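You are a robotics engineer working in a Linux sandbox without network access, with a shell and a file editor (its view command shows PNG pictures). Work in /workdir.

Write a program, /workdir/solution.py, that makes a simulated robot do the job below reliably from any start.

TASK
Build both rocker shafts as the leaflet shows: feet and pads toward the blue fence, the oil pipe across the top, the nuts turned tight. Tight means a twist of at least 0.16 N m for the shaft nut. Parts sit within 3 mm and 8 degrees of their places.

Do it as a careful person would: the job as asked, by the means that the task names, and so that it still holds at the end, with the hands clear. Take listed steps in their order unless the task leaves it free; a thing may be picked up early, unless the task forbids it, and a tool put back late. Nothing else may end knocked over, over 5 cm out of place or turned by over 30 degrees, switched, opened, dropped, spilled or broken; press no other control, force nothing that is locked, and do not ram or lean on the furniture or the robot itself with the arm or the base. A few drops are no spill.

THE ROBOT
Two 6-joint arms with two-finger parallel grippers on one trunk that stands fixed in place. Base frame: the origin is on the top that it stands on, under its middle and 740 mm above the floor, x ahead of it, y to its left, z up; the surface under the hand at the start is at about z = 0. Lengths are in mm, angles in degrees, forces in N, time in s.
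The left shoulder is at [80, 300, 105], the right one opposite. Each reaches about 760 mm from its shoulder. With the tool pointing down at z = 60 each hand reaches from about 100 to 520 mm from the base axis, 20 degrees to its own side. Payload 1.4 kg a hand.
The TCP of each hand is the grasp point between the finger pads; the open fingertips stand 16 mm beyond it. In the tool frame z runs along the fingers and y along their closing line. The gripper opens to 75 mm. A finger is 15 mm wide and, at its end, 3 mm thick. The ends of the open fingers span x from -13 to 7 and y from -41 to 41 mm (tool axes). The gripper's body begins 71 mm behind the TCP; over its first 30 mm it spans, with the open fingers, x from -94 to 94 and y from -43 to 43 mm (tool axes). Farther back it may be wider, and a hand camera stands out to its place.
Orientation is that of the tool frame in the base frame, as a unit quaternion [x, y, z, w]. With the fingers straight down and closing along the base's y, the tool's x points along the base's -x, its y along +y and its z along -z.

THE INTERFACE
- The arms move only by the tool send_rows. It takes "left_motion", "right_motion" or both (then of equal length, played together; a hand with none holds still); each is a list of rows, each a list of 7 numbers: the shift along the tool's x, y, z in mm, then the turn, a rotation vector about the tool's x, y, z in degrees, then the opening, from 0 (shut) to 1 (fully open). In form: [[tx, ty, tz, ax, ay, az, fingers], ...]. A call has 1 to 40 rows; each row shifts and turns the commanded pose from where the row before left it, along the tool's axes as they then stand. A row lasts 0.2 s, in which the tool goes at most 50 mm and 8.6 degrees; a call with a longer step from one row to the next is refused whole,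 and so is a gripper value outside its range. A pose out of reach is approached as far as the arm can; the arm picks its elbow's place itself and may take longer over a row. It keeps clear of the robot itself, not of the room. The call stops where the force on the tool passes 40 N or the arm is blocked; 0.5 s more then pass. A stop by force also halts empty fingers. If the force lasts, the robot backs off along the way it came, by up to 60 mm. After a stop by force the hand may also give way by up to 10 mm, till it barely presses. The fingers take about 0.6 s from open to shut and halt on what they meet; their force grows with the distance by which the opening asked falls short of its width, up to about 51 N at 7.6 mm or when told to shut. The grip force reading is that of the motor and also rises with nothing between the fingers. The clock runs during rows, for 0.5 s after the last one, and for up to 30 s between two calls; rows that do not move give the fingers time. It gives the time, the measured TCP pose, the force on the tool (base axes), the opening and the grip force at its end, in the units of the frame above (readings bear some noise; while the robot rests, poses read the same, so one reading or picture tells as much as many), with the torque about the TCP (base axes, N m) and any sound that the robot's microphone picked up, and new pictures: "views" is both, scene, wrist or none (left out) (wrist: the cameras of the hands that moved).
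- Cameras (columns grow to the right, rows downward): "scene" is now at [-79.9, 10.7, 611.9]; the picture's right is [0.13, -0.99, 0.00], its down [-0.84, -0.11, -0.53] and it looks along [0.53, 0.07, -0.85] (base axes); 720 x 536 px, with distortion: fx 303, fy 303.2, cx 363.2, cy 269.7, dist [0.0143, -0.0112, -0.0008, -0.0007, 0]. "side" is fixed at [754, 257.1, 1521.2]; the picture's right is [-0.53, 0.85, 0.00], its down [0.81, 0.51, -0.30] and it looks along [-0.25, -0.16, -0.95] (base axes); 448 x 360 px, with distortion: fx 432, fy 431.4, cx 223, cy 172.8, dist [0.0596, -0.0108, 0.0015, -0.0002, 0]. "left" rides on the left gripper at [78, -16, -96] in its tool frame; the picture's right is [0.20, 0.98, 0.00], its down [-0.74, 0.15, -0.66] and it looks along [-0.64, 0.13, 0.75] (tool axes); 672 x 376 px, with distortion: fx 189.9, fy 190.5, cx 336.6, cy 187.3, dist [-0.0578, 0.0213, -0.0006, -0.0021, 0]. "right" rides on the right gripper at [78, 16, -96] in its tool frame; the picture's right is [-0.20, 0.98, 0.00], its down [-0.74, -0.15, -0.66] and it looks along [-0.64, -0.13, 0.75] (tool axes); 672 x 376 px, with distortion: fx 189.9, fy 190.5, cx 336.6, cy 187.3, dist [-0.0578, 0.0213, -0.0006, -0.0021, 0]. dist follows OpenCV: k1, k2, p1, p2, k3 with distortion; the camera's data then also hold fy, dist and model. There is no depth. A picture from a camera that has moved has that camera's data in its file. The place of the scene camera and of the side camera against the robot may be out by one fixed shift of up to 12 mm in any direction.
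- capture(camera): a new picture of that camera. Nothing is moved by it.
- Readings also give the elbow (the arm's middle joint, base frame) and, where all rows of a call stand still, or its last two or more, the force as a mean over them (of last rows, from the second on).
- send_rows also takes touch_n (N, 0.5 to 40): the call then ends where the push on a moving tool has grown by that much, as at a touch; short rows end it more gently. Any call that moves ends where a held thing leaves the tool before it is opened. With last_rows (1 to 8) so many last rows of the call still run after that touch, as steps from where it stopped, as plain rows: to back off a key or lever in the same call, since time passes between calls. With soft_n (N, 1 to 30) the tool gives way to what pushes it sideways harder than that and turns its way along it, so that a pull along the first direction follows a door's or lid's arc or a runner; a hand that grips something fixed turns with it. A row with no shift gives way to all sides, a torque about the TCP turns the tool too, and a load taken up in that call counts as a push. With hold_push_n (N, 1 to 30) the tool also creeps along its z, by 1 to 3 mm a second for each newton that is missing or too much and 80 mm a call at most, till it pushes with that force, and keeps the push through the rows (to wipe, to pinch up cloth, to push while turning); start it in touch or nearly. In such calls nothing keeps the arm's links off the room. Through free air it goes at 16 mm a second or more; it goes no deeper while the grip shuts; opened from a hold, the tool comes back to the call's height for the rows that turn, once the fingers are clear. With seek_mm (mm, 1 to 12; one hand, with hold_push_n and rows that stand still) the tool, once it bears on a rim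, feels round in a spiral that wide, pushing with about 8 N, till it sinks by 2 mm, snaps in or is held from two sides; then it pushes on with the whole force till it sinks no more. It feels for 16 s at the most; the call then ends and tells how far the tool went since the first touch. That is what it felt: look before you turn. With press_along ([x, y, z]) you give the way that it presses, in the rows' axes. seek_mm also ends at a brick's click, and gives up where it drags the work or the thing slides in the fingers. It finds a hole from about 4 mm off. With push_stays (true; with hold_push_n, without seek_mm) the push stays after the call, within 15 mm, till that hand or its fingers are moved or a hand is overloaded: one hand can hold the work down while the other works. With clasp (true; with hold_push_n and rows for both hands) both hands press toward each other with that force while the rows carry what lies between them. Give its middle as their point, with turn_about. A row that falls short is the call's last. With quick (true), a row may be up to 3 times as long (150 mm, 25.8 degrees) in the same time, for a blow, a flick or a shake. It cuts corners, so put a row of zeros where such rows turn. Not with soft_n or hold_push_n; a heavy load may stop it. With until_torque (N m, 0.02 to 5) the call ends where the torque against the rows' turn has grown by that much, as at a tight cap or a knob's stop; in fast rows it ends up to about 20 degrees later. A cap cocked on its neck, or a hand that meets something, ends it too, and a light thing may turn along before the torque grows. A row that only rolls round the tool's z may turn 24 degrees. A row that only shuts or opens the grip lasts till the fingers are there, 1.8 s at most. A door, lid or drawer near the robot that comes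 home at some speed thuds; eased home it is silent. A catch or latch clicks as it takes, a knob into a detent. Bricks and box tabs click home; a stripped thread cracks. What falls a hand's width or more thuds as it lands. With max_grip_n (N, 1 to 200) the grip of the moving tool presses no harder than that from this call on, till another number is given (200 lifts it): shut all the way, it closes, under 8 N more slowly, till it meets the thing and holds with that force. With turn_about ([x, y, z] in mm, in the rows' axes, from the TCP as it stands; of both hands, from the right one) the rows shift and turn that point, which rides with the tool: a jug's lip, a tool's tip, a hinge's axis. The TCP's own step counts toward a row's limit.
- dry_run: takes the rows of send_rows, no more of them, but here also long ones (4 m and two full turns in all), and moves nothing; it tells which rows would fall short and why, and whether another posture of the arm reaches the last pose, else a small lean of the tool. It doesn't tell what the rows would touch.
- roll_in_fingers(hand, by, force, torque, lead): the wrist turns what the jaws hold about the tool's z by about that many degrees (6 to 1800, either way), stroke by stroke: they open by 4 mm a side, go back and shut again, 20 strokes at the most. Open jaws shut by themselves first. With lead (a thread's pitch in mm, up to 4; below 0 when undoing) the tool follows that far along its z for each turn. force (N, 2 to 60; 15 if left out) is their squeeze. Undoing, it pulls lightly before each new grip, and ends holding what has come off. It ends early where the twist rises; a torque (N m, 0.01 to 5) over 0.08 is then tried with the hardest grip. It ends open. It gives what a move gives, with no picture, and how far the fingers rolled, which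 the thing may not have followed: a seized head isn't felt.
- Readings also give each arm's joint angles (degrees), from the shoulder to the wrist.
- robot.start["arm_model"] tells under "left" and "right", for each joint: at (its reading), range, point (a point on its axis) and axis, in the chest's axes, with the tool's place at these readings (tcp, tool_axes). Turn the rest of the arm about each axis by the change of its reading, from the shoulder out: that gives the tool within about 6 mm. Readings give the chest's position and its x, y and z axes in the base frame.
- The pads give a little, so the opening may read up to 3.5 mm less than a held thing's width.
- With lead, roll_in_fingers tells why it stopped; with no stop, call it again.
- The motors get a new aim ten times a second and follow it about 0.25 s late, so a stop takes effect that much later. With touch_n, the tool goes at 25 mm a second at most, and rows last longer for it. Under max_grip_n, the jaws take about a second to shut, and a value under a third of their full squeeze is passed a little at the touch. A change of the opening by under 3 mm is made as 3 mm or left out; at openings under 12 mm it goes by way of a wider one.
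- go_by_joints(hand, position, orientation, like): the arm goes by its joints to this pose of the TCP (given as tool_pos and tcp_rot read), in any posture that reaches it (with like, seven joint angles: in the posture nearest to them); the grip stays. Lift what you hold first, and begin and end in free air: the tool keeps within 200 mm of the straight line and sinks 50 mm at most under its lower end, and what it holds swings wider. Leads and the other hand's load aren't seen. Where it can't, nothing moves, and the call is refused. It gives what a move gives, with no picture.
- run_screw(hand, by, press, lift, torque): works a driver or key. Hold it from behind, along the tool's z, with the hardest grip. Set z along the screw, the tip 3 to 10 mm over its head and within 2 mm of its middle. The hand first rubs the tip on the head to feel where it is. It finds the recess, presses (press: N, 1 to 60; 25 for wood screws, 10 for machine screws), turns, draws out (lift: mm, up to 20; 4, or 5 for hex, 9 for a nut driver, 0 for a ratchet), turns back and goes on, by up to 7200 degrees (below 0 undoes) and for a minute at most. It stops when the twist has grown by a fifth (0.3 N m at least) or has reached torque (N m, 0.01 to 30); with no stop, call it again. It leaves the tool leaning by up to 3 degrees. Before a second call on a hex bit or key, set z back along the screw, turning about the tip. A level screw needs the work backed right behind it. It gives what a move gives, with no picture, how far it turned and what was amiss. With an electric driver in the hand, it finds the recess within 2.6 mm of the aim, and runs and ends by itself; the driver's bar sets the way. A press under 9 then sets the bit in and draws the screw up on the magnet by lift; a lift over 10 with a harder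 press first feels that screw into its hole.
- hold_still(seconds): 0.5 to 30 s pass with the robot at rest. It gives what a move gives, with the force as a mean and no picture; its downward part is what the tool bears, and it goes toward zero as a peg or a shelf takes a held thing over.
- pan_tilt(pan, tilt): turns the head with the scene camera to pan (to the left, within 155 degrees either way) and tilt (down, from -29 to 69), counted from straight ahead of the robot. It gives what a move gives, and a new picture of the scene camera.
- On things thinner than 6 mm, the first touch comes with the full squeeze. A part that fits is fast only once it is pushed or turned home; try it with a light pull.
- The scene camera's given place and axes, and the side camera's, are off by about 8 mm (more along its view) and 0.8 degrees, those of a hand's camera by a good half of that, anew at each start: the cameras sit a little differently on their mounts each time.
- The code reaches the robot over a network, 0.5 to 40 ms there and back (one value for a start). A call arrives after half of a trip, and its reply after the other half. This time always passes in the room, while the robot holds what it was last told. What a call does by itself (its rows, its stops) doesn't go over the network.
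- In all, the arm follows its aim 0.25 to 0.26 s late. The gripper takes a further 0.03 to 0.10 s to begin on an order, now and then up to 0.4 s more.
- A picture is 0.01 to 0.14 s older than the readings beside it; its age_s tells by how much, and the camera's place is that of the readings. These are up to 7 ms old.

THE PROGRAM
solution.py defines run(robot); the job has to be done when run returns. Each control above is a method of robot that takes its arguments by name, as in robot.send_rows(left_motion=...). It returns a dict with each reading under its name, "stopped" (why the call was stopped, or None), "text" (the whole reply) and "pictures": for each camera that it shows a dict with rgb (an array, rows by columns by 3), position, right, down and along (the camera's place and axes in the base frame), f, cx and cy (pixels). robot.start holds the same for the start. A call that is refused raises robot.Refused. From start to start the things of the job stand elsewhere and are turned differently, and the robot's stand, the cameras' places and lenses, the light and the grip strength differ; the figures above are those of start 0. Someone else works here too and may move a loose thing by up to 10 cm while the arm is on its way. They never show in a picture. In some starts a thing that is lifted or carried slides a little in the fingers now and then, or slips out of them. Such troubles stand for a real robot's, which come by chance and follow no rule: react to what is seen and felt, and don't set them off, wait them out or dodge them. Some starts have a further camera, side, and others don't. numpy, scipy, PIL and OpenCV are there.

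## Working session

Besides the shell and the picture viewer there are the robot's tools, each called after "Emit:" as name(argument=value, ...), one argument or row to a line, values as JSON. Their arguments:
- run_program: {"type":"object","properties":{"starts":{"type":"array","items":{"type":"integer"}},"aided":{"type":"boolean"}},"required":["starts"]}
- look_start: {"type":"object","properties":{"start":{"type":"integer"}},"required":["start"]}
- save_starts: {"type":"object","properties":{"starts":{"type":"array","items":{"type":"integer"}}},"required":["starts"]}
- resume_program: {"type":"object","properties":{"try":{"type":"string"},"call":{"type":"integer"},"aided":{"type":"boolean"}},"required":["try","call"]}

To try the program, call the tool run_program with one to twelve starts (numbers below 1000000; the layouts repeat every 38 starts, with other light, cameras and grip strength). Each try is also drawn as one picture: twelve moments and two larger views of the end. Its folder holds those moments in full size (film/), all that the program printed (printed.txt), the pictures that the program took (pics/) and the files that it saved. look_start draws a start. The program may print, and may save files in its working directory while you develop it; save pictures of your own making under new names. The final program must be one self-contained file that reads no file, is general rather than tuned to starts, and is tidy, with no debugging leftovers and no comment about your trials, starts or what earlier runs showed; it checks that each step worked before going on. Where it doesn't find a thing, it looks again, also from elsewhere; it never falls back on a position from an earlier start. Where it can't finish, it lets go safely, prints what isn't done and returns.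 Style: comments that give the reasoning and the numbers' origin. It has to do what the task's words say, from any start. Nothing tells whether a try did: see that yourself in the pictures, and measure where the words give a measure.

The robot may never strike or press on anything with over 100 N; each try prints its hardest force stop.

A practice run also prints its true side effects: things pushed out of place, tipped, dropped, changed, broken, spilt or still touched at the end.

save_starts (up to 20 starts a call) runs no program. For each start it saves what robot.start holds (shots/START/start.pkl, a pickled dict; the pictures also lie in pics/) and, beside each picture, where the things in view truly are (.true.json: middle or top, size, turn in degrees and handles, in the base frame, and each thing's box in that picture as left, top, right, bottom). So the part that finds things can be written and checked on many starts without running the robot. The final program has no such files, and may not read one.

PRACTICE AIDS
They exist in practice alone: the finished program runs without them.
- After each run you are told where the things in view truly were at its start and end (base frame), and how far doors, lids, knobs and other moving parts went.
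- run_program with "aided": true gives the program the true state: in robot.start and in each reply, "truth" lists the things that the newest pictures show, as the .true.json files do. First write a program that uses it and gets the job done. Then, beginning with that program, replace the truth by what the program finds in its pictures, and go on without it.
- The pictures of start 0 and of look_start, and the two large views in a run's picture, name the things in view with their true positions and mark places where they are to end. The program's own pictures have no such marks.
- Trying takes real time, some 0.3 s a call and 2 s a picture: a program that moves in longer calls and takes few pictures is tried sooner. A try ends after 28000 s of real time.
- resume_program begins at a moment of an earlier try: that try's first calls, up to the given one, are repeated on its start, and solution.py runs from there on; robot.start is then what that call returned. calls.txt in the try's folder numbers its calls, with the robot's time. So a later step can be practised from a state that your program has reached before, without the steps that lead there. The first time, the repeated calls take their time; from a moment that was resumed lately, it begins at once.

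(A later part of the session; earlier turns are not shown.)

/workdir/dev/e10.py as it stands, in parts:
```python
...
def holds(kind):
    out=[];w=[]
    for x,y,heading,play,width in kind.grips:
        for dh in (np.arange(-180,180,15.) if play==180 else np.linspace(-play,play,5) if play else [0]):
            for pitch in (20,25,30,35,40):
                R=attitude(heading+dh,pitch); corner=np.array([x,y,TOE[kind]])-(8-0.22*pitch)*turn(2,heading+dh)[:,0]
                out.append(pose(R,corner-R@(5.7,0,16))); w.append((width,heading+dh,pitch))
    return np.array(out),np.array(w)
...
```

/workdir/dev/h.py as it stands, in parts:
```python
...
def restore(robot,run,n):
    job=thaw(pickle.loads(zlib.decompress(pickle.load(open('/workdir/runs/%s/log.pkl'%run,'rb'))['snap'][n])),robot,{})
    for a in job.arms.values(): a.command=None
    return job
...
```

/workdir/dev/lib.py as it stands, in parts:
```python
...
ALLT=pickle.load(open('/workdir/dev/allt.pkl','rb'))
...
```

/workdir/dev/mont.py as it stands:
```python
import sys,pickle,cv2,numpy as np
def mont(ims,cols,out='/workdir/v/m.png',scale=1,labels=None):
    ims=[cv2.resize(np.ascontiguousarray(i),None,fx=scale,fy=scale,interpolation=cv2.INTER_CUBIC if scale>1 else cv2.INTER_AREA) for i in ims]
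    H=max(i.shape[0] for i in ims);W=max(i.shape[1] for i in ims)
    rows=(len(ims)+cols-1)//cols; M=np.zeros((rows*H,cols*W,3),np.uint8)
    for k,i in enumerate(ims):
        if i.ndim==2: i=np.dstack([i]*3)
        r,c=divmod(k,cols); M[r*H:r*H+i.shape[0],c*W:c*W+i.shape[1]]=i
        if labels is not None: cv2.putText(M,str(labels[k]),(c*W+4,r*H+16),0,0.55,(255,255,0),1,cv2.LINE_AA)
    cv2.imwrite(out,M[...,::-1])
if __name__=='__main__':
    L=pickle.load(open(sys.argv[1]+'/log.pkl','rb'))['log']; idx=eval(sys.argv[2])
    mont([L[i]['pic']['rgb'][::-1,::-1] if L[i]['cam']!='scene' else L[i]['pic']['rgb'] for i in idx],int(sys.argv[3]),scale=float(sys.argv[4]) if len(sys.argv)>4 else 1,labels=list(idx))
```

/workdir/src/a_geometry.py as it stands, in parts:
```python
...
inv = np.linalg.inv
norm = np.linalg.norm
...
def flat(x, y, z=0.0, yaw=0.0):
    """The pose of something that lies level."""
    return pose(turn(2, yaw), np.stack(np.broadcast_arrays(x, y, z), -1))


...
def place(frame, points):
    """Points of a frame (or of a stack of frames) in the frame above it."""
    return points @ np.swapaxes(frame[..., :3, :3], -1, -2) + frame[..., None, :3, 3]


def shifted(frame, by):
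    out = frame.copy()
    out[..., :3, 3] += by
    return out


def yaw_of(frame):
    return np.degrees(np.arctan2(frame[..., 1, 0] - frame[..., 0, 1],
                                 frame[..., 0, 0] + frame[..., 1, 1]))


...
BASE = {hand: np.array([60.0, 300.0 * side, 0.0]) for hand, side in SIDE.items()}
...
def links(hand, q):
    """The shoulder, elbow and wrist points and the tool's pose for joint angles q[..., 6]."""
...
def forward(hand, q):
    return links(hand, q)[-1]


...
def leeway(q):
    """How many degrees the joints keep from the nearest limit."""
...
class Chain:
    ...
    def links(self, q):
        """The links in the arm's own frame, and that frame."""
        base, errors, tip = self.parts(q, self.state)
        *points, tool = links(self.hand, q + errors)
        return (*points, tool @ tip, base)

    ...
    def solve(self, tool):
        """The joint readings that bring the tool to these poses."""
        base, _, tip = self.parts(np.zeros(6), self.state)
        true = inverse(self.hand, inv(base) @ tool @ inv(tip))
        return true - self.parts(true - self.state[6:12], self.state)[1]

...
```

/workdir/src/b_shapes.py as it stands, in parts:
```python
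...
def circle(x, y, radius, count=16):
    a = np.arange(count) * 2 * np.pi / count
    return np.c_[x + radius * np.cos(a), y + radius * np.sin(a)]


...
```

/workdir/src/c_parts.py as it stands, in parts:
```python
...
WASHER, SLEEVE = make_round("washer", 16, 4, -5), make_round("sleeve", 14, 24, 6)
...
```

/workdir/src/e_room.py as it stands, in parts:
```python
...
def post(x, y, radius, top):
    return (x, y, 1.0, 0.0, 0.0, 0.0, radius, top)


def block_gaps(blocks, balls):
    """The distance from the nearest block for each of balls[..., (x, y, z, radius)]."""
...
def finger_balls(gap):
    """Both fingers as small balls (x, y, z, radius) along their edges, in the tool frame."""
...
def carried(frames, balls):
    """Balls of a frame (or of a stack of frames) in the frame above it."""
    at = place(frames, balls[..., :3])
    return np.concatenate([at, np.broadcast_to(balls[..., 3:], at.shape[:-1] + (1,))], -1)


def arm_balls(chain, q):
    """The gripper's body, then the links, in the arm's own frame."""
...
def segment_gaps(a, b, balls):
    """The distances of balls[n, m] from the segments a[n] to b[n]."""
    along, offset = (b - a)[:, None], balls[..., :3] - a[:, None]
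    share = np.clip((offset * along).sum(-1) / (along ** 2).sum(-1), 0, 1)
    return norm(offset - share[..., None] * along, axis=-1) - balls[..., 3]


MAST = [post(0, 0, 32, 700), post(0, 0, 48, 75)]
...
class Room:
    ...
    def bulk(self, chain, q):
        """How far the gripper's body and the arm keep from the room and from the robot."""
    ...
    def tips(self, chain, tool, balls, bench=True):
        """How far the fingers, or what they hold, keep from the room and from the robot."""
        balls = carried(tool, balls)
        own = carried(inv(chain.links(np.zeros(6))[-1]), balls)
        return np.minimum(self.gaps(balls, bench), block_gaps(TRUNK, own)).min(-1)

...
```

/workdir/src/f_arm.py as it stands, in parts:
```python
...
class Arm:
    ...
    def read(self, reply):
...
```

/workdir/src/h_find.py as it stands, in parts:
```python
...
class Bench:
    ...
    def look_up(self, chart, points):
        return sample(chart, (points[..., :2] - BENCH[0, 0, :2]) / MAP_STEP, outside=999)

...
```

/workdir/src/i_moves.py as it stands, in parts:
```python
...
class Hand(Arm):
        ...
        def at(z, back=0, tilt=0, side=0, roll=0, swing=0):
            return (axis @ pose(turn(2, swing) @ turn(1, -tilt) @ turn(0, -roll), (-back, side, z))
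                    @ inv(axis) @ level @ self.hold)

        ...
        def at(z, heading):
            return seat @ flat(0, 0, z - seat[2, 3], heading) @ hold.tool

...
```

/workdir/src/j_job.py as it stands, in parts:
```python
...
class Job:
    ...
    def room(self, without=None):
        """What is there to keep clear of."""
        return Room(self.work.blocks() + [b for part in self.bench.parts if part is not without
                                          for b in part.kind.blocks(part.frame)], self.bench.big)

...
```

View /workdir/v/m.png

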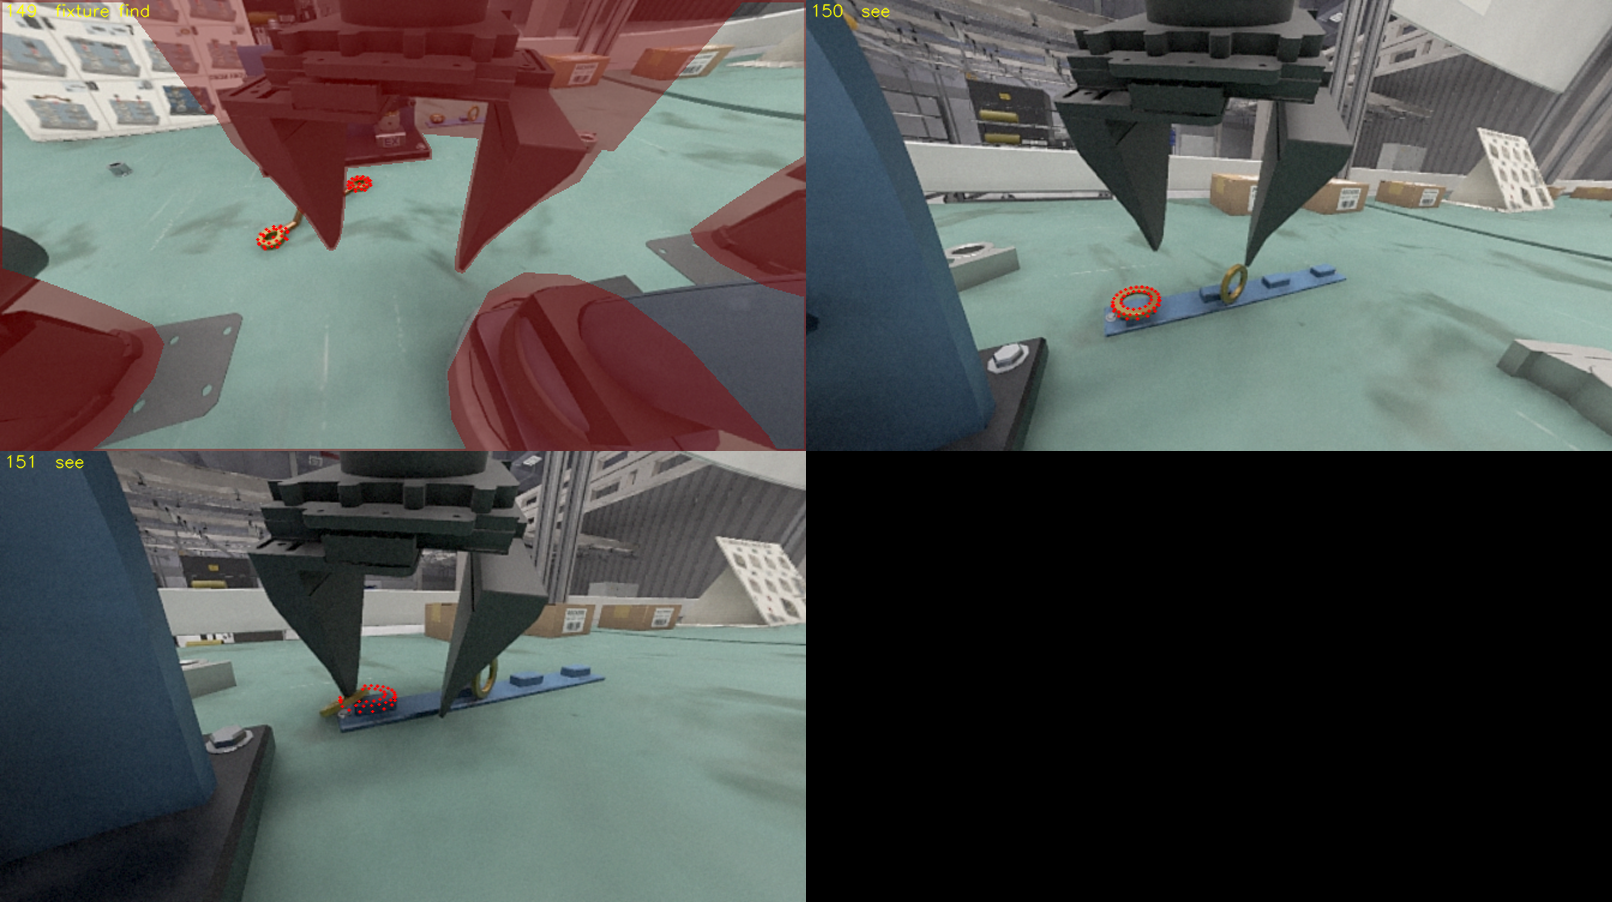

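```bash
cd /workdir/dev; cat e16.py keep.py keep2.py; cat sim.py
```

```text
def run(robot):
    job=Job(Spy(robot)); job.head_views(); arm=job.arms['left']; arm.command=None
    arm.go_through([np.r_[100,RAISED[1:]],RAISED]); arm.rest_command(); rng=np.random.default_rng(int(robot.start['left_tool_pos'][2]*10)); out=[]; t0=time.time()
    room=Room([]); ch=arm.chain
    while len(out)<420 and time.time()-t0<500:
        mode=len(out)%3; c=np.array([0,0,0.]) if mode==2 else BASE['left']
        a=np.radians(rng.uniform(-10,100) if mode==2 else rng.uniform(-110,80)); u=np.array([np.cos(a),np.sin(a),0]); z=rng.choice([rng.uniform(8,60),rng.uniform(60,220)])
        R=attitude(rng.uniform(-180,180),rng.uniform(5,50)); r=np.linspace(270,30,31)
        T=pose(R,c+u*r[:,None]+(0,0,z)); q=inverse('left',T); ok=leeway(q)>0.5
        n=np.argmin(np.r_[ok,False])
        if n<8: continue
        q=q[:n]; cl=room.bulk(ch,q)
        if cl[0]<45 or cl.min()>22: continue
        lead=np.linspace(arm.command,q[0],10)[1:]
        if room.bulk(ch,lead).min()<35: continue
        Q=np.vstack([arm.command,lead,q[1:]]); P=forward('left',Q); rows=np.c_[six(inv(P[:-1])@P[1:]),np.ones(len(Q)-1)]
        try: r=robot.dry_run(left_motion=rows.tolist())
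        except robot.Refused as e: note('refused',e); continue
        out.append((mode,Q[1:],r['text']))
    save(out=out); print(len(out),time.time()-t0)
from lib import *
import re
from collections import Counter
O=pickle.load(open('../runs/023_start0/log.pkl','rb'))['out']; B=[];FREE=[];why=Counter()
for m,Q,t in O:
    g=re.search(r'\(row (\d+): ([^;]*); short by ([\d.]+) mm',t)
    if not g: why['none']+=1; FREE+=list(Q[8:]); continue
    why[g.group(2)]+=1; k=int(g.group(1))-1
    if 'body' not in g.group(2) or k<9: continue
    FREE+=list(Q[8:k-1]); f=float(g.group(3))/8; B.append((m,Q[k]-f*(Q[k]-Q[k-1])))
M=np.array([b[0] for b in B]); q=np.array([b[1] for b in B]); FREE=np.array(FREE); ch=Chain('left')
if __name__=='__main__':
    print(why)
    sh,el,wr,pv,T,_=ch.links(q); E=arm_balls(ch,q); nb=len(body_balls('left')); Fi=carried(T,finger_balls(75))
    G=dict(body_base=block_gaps([post(60,300,48,140)],E[:,:nb]),body_up=segment_gaps(sh,el,E[:,:nb])-36,fing_base=block_gaps([post(60,300,48,140)],Fi),all_mast=block_gaps(MAST,E),fing_mast=block_gaps(MAST,Fi),wrist_up=segment_gaps(sh,el,E[:,nb+8:])-36)
    g=np.array([v.min(1) for v in G.values()]); 
    for i,k in enumerate(G):
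        s=g.argmin(0)==i
        if s.any(): print(k,s.sum(),np.percentile(g[i,s],(0,5,25,50,75,95,100)).round(),Counter(G[k][s].argmin(1).tolist()).most_common(6))
    print(nb,body_balls('left')[20:])
from keep import *
from scipy.optimize import least_squares
sel=M<2; Qb=q[sel]; nb=31
def prep(Q):
    sh,el,wr,pv,T,_=ch.links(Q); E=np.concatenate([arm_balls(ch,Q)[:,:nb],carried(T,finger_balls(75)[::3])],1)
    Y=turn(2,Q[:,0]); base=np.einsum('nij,nki->nkj',Y,E[...,:3]-BASE['left']); U=Y@turn(1,Q[:,1]); up=np.einsum('nij,nki->nkj',U,E[...,:3]-sh[:,None])
    return base,up,E[...,3]
A=prep(Qb); mast=block_gaps(MAST,arm_balls(ch,Qb)).min(1); 
def gaps(p,A):
    base,up,r=A; r=r.copy(); r[:,27]+=p[7]; r[:,nb:]+=p[8]; r[:,20:24]+=p[9]
    g1=np.hypot(np.hypot(base[...,0]-p[0],base[...,1]),np.maximum(base[...,2]-p[2],0))-p[1]-r
    g2=np.sqrt((up[...,0]-p[3])**2+np.maximum(np.abs(up[...,1])-p[6],0)**2+np.minimum(up[...,2]-p[5],0)**2+np.maximum(up[...,2]-264,0)**2)-p[4]-r
    return g1.min(1),g2.min(1)
ok=mast>10
f=lambda p:np.minimum(*gaps(p,A))[ok]
p0=np.array([0,55,100,0,48,0,1,0,0,0.])
r=least_squares(lambda p:np.r_[f(p),0.05*(p-p0)],p0,loss='soft_l1',f_scale=4); print(r.x.round(1),np.percentile(f(r.x),(0,2,10,25,50,75,90,98,100)))
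g=f(r.x); base,up,rr=A
for i in np.flatnonzero(ok)[np.argsort(-g)[:14]]: print(Qb[i].round(),forward('left',Qb[i])[:3,3].round(),[round(x[i]) for x in gaps(r.x,A)],round(mast[i]))
print('---')
def gaps2(p,A):
    base,up,r=A; r=r.copy(); r[:,27]+=p[4]; r[:,nb:]+=p[5]
    g1=np.hypot(np.hypot(base[...,0],base[...,1]),np.maximum(base[...,2]-p[1],0))-p[0]-r
    g2=np.sqrt(up[...,0]**2+np.maximum(np.abs(up[...,1])-p[3],0)**2+np.minimum(up[...,2],0)**2+np.maximum(up[...,2]-264,0)**2)-p[2]-r
    return g1.min(1),g2.min(1)
f=lambda p:np.minimum(*gaps2(p,A))[ok]; p0=np.array([55,80,48,10,0,0.])
for fix in (0,1):
    r=least_squares(lambda p:np.r_[f(p),0.1*(p-p0),10*fix*p[3:]],p0,loss='soft_l1',f_scale=4); print(r.x.round(1),np.percentile(f(r.x),(0,2,10,25,50,75,90,98,100)))
    g=f(r.x)
    for i in np.flatnonzero(ok)[np.argsort(-g)[:8]]: print(Qb[i].round(),forward('left',Qb[i])[:3,3].round(),[round(x[i]) for x in gaps2(r.x,A)])
# kinematic stand-in for the robot: no physics, no pictures
class Sim:
    class Refused(Exception): pass
    def __init__(s,st):
        s.start=st; s.job=None; s.t=0; s.strokes=0; s.rows=0; s.pics=0; s.gap={h:75. for h in SIDE}
        s.m={h:inverse(h,pose(Rotation.from_quat(st[h+'_tcp_rot']).as_matrix(),st[h+'_tool_pos'])) for h in SIDE}; s.c={h:forward(h,s.m[h]) for h in SIDE}
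    def reply(s,stopped=None):
        o=dict(stopped=stopped,clock=s.t,text='',pictures={})
        for h in SIDE:
            T=forward(h,s.m[h]); o.update({h+'_tool_pos':T[:3,3],h+'_tcp_rot':Rotation.from_matrix(T[:3,:3]).as_quat(),h+'_finger_gap':s.gap[h],h+'_wrist_force':[0,0,0],h+'_wrist_torque':[0,0,0.6 if s.strokes>=19 else 0.1]})
        return o
    def go_by_joints(s,hand,position,orientation,like): s.c[hand]=pose(Rotation.from_quat(orientation).as_matrix(),position); s.t+=0.7; return s.reply()
    def send_rows(s,until_torque=None,**k):
        for h in SIDE:
            a=s.job.arms[h]
            for r in k.get(h+'_motion',()):
                assert norm(r[:3])<=50 and norm(r[3:6])<=8.6 and 0<=r[6]<=1,r
                s.c[h]=s.c[h]@nudge(r[:6]); c=inverse(h,s.c[h]); s.m[h]=np.clip(s.m[h],c-a.lag(c,np.ones(6)),c-a.lag(c,-np.ones(6))); s.gap[h]=r[6]*75 if r[6] else a.width-1; s.t+=0.2; s.rows+=1
        s.t+=0.5
        if until_torque:
            s.strokes=s.strokes%19+1
            if s.strokes==19: return s.reply('torque')
        return s.reply()
    def capture(s,camera): s.pics+=1; return dict(pictures={camera:s.start['pictures'][camera]})
    def pan_tilt(s,pan,tilt):
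        o=s.reply(); o['pictures']['scene']=s.start['pictures']['scene']; return o
NAME={'shaft pedestal':PEDESTAL,'thrust washer':WASHER,'inlet rocker':INLET,'exhaust rocker':EXHAUST,'spacer sleeve':SLEEVE,'oil pipe':PIPE,'shaft nut':NUT}
OFF={PEDESTAL:(0,6.2),INLET:(-8,1),EXHAUST:(-4,1)}
def true_parts(s):
    out=[]
    for t in ALLT[s%38]:
        k=NAME[t['name']]; o=OFF.get(k,(0,0)); out.append(Part(k,flat(*t['centre'][:2],t['foot_top_z'][0],t['yaw']+30*(k is NUT))@flat(-o[0],-o[1]),1.3))
    return out
def blind(s):
    global find_fixture
    F=pickle.load(open('/workdir/dev/fixtures.pkl','rb'))[s]
    find_fixture=lambda v:(0.8,F,np.eye(4))
    Fit.search=lambda s,*a,**k:s
    def refine(s,*a,**k):
        s.support,s.count=0.8,100
        return s
    Fit.refine=refine
    V=View(start(0)['pictures']['left'])
    def look(s): s.robot.r.pics+=1; V.frame=s.tool@s.mount; return V
    Arm.look=look
    globals()['colour_doubt']=lambda *a:0
    def see_nut(s,work,frame,spread): return shifted(frame,(0,0,5)) if spread>4 else shifted(frame,(0,0,158-frame[2,3])) if s.robot.r.strokes>=19 else frame
    Hand.see_nut=see_nut
    def take_in(b,view,c):
        if not hasattr(b,'done'):
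            b.done=1; b.parts=true_parts(s); n=[p for p in b.parts if p.kind is NUT][0]
            for d in np.random.default_rng(0).uniform(-120,120,(200,2)):
                p=Part(NUT,shifted(n.frame,(*d,0)),1.3); x=np.array([[*p.frame[:2,3],0,40]])
                if JOB[0].room().gaps(x,False)[0]>0 and p.frame[0,3]>120: b.parts.append(p); break
    Bench.take_in=take_in
    def head_views(j):
        if not hasattr(j,'v0'): j.v0=j.head_view(0,0)
        _hv(j); return [j.v0]
    _hv=Job.head_views; Job.head_views=head_views
    _init=Job.__init__
    def init(j,r): _init(j,r); r.r.job=j; JOB[:]=[j]
    Job.__init__=init
```

```bash
cd /workdir/dev; export OMP_NUM_THREADS=1; cat > keep3.py <<'E'
from keep import *
from scipy.optimize import least_squares, minimize
nb=31
def prep(Q):
    sh,el,wr,pv,T,_=ch.links(Q); E=np.concatenate([arm_balls(ch,Q)[:,:nb],carried(T,finger_balls(75)[::2])],1); return sh,el,E,block_gaps(MAST,np.concatenate([arm_balls(ch,Q),E],1)).min(1)
A=prep(q); F=prep(FREE[::3])
def gaps(p,A):
    sh,el,E,mast=A
    g1=block_gaps([(60+p[6],300,1,0,p[0],p[1],p[2],p[3])],E).min(1)
    g2=block_gaps([post(60,300,p[4],140)],E).min(1)
    g3=segment_gaps(sh,el,E).min(1)-p[5]
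    return np.array([g1,g2,g3,mast])
ok=A[3]>10
f=lambda p:gaps(p,A).min(0)[ok].astype(float)
for p0 in ([30,90,10,60,55,48,0],[10,60,40,40,55,48,0]):
    p0=np.array(p0,float)
    r=minimize(lambda p:np.sum(np.where(f(p)>0,6,1)*np.abs(f(p))),p0,method='Powell'); print(r.x.round(),np.percentile(f(r.x),(0,2,10,25,50,75,90,98,100)).round(), np.bincount(gaps(r.x,A).argmin(0)[ok]))
    g=f(r.x)
    for i in np.flatnonzero(ok)[np.argsort(-g)[:8]]: print(q[i].round(),forward('left',q[i])[:3,3].round(),gaps(r.x,A)[:,i].round())
print('mast',np.percentile(gaps(r.x,A).min(0)[~ok],(0,10,50,90,100)).round())
E
python keep3.py
```

```text
[ 59.  97.  10.  83.   6.  56. -39.] [-36. -22. -16. -12.  -8.  -3.   3.  14.  21.] [ 34   0 215]
[ 72. -27. 139.  62.  -3. -33.] [116. 424.  59.] [41. 76. 21. 99.]
[  87.  -28.  141.   68.   -6. -110.] [ 94. 450.  51.] [36. 84. 19. 99.]
[  14.  -28.  143.   67.   -6. -113.] [211. 313.  44.] [62. 80. 16. 99.]
[ 80. -27. 139.  68.  -9. -94.] [103. 446.  57.] [42. 79. 15. 99.]
[ 73. -42. 134.  80.  -6. -35.] [ 92. 385. 110.] [38. 58. 15. 72.]
[  70.  -27.  144.   66.   -7. -110.] [129. 434.  38.] [30. 82. 14. 99.]
[ 79. -27. 141.  61. -10. -62.] [ 98. 447.  51.] [32. 80. 12. 99.]
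[  78.  -14.  143.   57.  -15. -112.] [ 92. 472.   8.] [11. 99. 40. 99.]
[ 45.  91.  28.  83.  64.  56. -44.] [-38. -23. -17. -12.  -9.  -3.   3.  14.  19.] [ 35  10 204]
[  87.  -28.  141.   68.   -6. -110.] [ 94. 450.  51.] [36. 26. 19. 99.]
[ 72. -27. 139.  62.  -3. -33.] [116. 424.  59.] [41. 18. 21. 99.]
[  14.  -28.  143.   67.   -6. -113.] [211. 313.  44.] [62. 21. 16. 99.]
[ 80. -27. 139.  68.  -9. -94.] [103. 446.  57.] [42. 21. 15. 99.]
[ 73. -42. 134.  80.  -6. -35.] [ 92. 385. 110.] [39. 31. 15. 72.]
[  70.  -27.  144.   66.   -7. -110.] [129. 434.  38.] [30. 24. 14. 99.]
[ 79. -27. 141.  61. -10. -62.] [ 98. 447.  51.] [32. 22. 12. 99.]
[  78.  -14.  143.   57.  -15. -112.] [ 92. 472.   8.] [11. 51. 40. 99.]
mast [-58. -36. -10.   3.   8.]
```

```bash
cd /workdir/dev; export OMP_NUM_THREADS=1; cat > keep4.py <<'E'
from keep import *
nb=31
def g(Q):
    sh,el,wr,pv,T,_=ch.links(Q); AB=arm_balls(ch,Q); E=np.concatenate([AB[:,:nb],carried(T,finger_balls(75)[::2])],1)
    return np.array([block_gaps([post(60,300,60,140),(60,300,1,0,25,85,15,70)],E).min(1),segment_gaps(sh,el,E).min(1)-50,block_gaps(MAST,np.concatenate([AB,E],1)).min(1)-5])
G=g(q); m=G.min(0); print(np.percentile(m,(0,10,50,75,90,95,98,100)).round())
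im=np.full((700,900,3),255,np.uint8)
GF=g(FREE).min(0)
for a,c in zip(FREE,GF):
    if c>5: cv2.circle(im,(int((a[2]-70)*9),int(690-a[3]*7)),2,(180,180,180),-1)
for a,c in zip(q,m): cv2.circle(im,(int((a[2]-70)*9),int(690-a[3]*7)),4,(0,0,255) if c>5 else (0,160,0),-1)
for x in range(70,170,10): cv2.putText(im,str(x),((x-70)*9,695),0,0.4,(0,0,0))
for y in range(0,100,10): cv2.putText(im,str(y),(0,690-y*7),0,0.4,(0,0,0))
cv2.imwrite('../v/m.png',im)
for i in np.argsort(-m)[:25]: print(q[i].round(),forward('left',q[i])[:3,3].round(),G[:,i].round())
E
python keep4.py
```

```text
[-63. -25.  -5.  -0.   6.  12.  18.  25.]
[  87.  -28.  141.   68.   -6. -110.] [ 94. 450.  51.] [30. 25. 94.]
[  14.  -28.  143.   67.   -6. -113.] [211. 313.  44.] [25. 22. 94.]
[ 72. -27. 139.  62.  -3. -33.] [116. 424.  59.] [22. 27. 94.]
[ 80. -27. 139.  68.  -9. -94.] [103. 446.  57.] [25. 21. 94.]
[ 73. -42. 134.  80.  -6. -35.] [ 92. 385. 110.] [32. 21. 67.]
[  70.  -27.  144.   66.   -7. -110.] [129. 434.  38.] [28. 20. 94.]
[ 68. -26. 146.  50.  -8. -41.] [122. 440.  24.] [20. 29. 94.]
[ 79. -27. 141.  61. -10. -62.] [ 98. 447.  51.] [25. 18. 94.]
[  78.  -14.  143.   57.  -15. -112.] [ 92. 472.   8.] [17. 46. 94.]
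[  9. -38. 133.  79.  -6. -44.] [162. 304. 106.] [31. 17. 94.]
[  65.  -26.  144.   63.   -8. -101.] [142. 428.  33.] [26. 17. 94.]
[ 63. -27. 144.  59. -30. -84.] [ 91. 458.  41.] [26. 16. 94.]
[ 28. -37. 135.  77.  -4. -40.] [157. 332.  98.] [24. 16. 94.]
[ 19. -27. 148.  61.   6. 108.] [190. 371.  22.] [24. 15. 94.]
[  77.  -35.  134.   85.  -14. -106.] [ 85. 412.  97.] [23. 15. 93.]
[ 65. -26. 147.  51. -20. -68.] [113. 454.  24.] [15. 22. 94.]
[  55.  -29.  145.   66.   -6. -108.] [163. 404.  39.] [22. 14. 94.]
[  7. -36. 134.  82. -17. -93.] [174. 319.  96.] [19. 13. 94.]
[ 83. -41. 130.  84.  -3. -24.] [ 78. 380. 126.] [41. 13. 72.]
[  48.  -23.  145.   62.  -23. -100.] [138. 426.  24.] [22. 12. 94.]
[ -47.  -24.  147.   62.  -12. -111.] [154. 188.  18.] [12. 16. 84.]
[ 81. -35. 137.  78.  -8. -94.] [100. 417.  84.] [13. 11. 93.]
[ 60. -40. 155.  44. -16. -35.] [119. 442.  22.] [11. 15. 89.]
[-59. -49. 138.  77. -12. -39.] [114. 225. 101.] [11. 12. 94.]
[-63. -40. 133.  83. -21. -79.] [126. 215. 112.] [33. 10. 94.]
```

View /workdir/v/m.png

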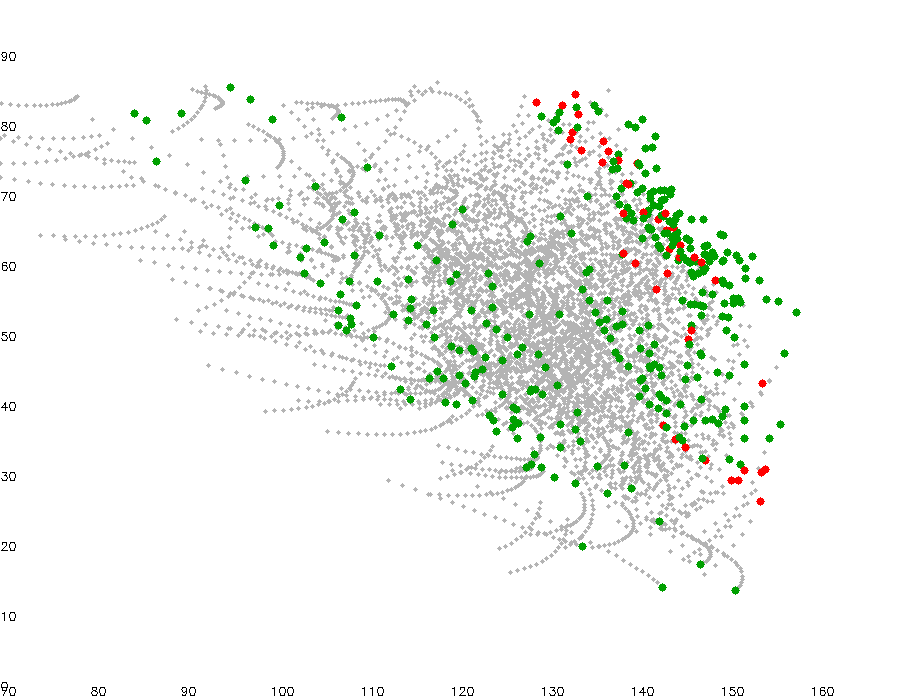

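```bash
cd /workdir/dev; export OMP_NUM_THREADS=1; tail -12 ../runs/022_start1/notes.txt | cut -c1-200; grep SNAP ../runs/022_start1/notes.txt | tail -2; python - <<'E'
from lib import *
F=pickle.load(open('fixtures.pkl','rb'))
for s in range(38):
    w=np.array([t['centre'] for t in ALLT[s] if 'washer' in t['name']],float); p=place(inv(F[s]),w); p=p[np.argsort(p[:,0])]
    print(s,round(yaw_of(F[s])),F[s][:2,3].round(),p[0,:2].round(),p[-1,:2].round(),end=' | ' if s%2==0 else '\n')
E
```

```text
 612 p149   found pip(266,-42)1.32 exh(125,72)1.07 ped(270,134)1.00 was(442,-143)0.73 ped(599,-281)0.58 exh(63,-800)0.32
 612 p149 survey []
 612 p149 plan sleeve direct -inf ideal 28.00
 612 p149 TROUBLE no sleeve can be reached
 625 p154   found pip(270,-33)1.31 exh(129,81)1.02 ped(274,144)0.97 was(433,-195)0.76 was(447,-134)0.73 ped(604,-272)0.56 sle(665,-109)0.54 ped(539,53)0.49
 625 p154   found pip(268,-28)1.33 exh(127,86)1.07 ped(273,149)0.98 was(446,-128)0.75 was(431,-190)0.73 ped(600,-266)0.54
 625 p154   found pip(270,-38)1.33 exh(129,76)1.03 ped(274,139)1.00 was(434,-201)0.73 was(448,-138)0.73 ped(604,-277)0.56 sle(666,-114)0.51 ped(539,49)0.46
 625 p154   found pip(263,-25)1.33 exh(123,89)1.08 ped(268,151)0.96 was(440,-125)0.69 was(424,-186)0.48
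 625 p154   found pip(266,-42)1.32 exh(125,72)1.07 ped(270,134)1.00 was(444,-143)0.73 ped(599,-281)0.56 exh(53,-800)0.29
 625 p154 survey []
 625 p154 plan sleeve direct -inf ideal 28.00
 625 p154 TROUBLE no sleeve can be reached
 510 p118 SNAP 510 6 clock [1082.2]
 543 p124 SNAP 543 7 clock [1144.5]
0 -89 [350.  49.] [177.  98.] [363.  95.] | 1 -90 [361.  52.] [179.  90.] [365.  91.]
2 -90 [361.  95.] [171.  90.] [357.  92.] | 3 -89 [353. 151.] [179.  94.] [365.  91.]
4 -90 [365. 153.] [181.  84.] [367.  83.] | 5 -90 [370. 154.] [181.  79.] [367.  77.]
6 -90 [359.  41.] [168.  91.] [354.  91.] | 7 -89 [306. 107.] [185.  92.] [371.  90.]
8 -89 [374. 153.] [181.  74.] [367.  72.] | 9 -89 [359.  61.] [189.  88.] [375.  86.]
10 -89 [302.   5.] [184.  96.] [370.  94.] | 11 -135 [432. 350.] [179.  94.] [366.  95.]
12 -90 [362. 139.] [166.  87.] [352.  87.] | 13 -90 [382. 150.] [177.  67.] [363.  67.]
14 -89 [351. 255.] [183.  97.] [369.  94.] | 15 -90 [323. 111.] [189.  76.] [375.  75.]
16 -90 [352.  43.] [170.  98.] [356.  97.] | 17 -134 [371. 151.] [197.  91.] [383.  88.]
18 -89 [361.  61.] [189.  86.] [375.  84.] | 19 -136 [406. 165.] [129.  83.] [315.  86.]
20 -90 [357.  53.] [180.  93.] [366.  92.] | 21 -90 [360.  55.] [182.  89.] [368.  87.]
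22 -89 [362. 107.] [185.  87.] [371.  85.] | 23 -89 [ 370. -145.] [183.  78.] [369.  76.]
24 -89 [353. 145.] [173.  94.] [359.  91.] | 25 -91 [364.  43.] [169.  87.] [355.  89.]
26 -90 [311. 101.] [178.  89.] [364.  89.] | 27 -89 [354.  55.] [183.  94.] [369.  91.]
28 -90 [359. 117.] [195.  89.] [381.  87.] | 29 -90 [ 367. -248.] [179.  82.] [365.  81.]
30 -90 [357. -47.] [180.  93.] [366.  92.] | 31 -89 [348. 153.] [181. 100.] [367.  97.]
32 -90 [367.  54.] [181.  83.] [367.  83.] | 33 -90 [369.  14.] [191.  80.] [377.  79.]
34 -90 [351.  54.] [181.  99.] [367.  99.] | 35 -90 [360. -12.] [165.  90.] [351.  90.]
36 -90 [363.  -5.] [172.  88.] [358.  89.] | 37 -89 [359. 249.] [178.  88.] [364.  85.]
```

```bash
cd /workdir/dev; export OMP_NUM_THREADS=1; cat > t16.py <<'E'
exec(open("/workdir/dev/lib.py").read())
exec(open('/workdir/dev/h.py').read())
job=restore(None,'022_start1',543); a=job.arms['right']; p=[p for p in job.bench.parts if p.kind is SLEEVE][0]; room=job.room(p); print(p.frame[:3,3])
for h in SLEEVE.holds[4:]:
    T=h.at(p.frame@flat(0,0,0,SLEEVE.turns)); q=a.chain.solve(T); k=leeway(q).argmax(); 
    print(h.pitch,q[k].round(),leeway(q)[k].round(),room.bulk(a.chain,q[k:k+1]),room.tips(a.chain,T[k],finger_balls(48),False),leeway(a.chain.solve(shifted(T[k],(0,0,45)))).round(), job.bench.look_up(job.bench.to_tall,p.frame[:3,3]),job.bench.look_up(job.bench.to_large,p.frame[:3,3]))
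r=[]
for s in range(38):
    for t in ALLT[s]:
        d=min(norm(np.array(t['centre'][:2])-b[:2]) for b in BASE.values())
        if d>590: r.append((s,t['name'][:9],t['centre'][:2],round(d)))
print(r)
E
python t16.py
```

```text
[ 665.1 -109.7    0. ]
25 [21. 76. 14. 97. 25. 93.] -12.0 [13.1] 99.0 -13.0 190.0 190.0
30 [22. 76. 14. 98. 30. 95.] -12.0 [4.1] 99.0 -14.0 190.0 190.0
35 [23. 77. 14. 99. 35. 96.] -12.0 [-4.2] 99.0 -15.0 190.0 190.0
40 [ 11.  77.  14.  98. -40. -99.] -12.0 [-5.7] 99.0 -14.0 190.0 190.0
45 [18. 63. 42. 35.  2. -0.] 16.0 [13.7] 99.0 1.0 190.0 190.0
[(0, 'inlet roc', [592.0, -18.0], 602), (1, 'spacer sl', [659.0, -108.0], 629), (8, 'spacer sl', [604.0, -35.0], 605), (11, 'inlet roc', [775.0, 584.0], 769), (11, 'shaft nut', [613.0, 561.0], 611), (17, 'exhaust r', [685.0, 349.0], 627), (19, 'exhaust r', [754.0, 337.0], 695), (24, 'shaft ped', [646.0, -12.0], 653), (25, 'spacer sl', [603.0, -56.0], 595), (28, 'shaft ped', [671.0, -209.0], 618)]
```

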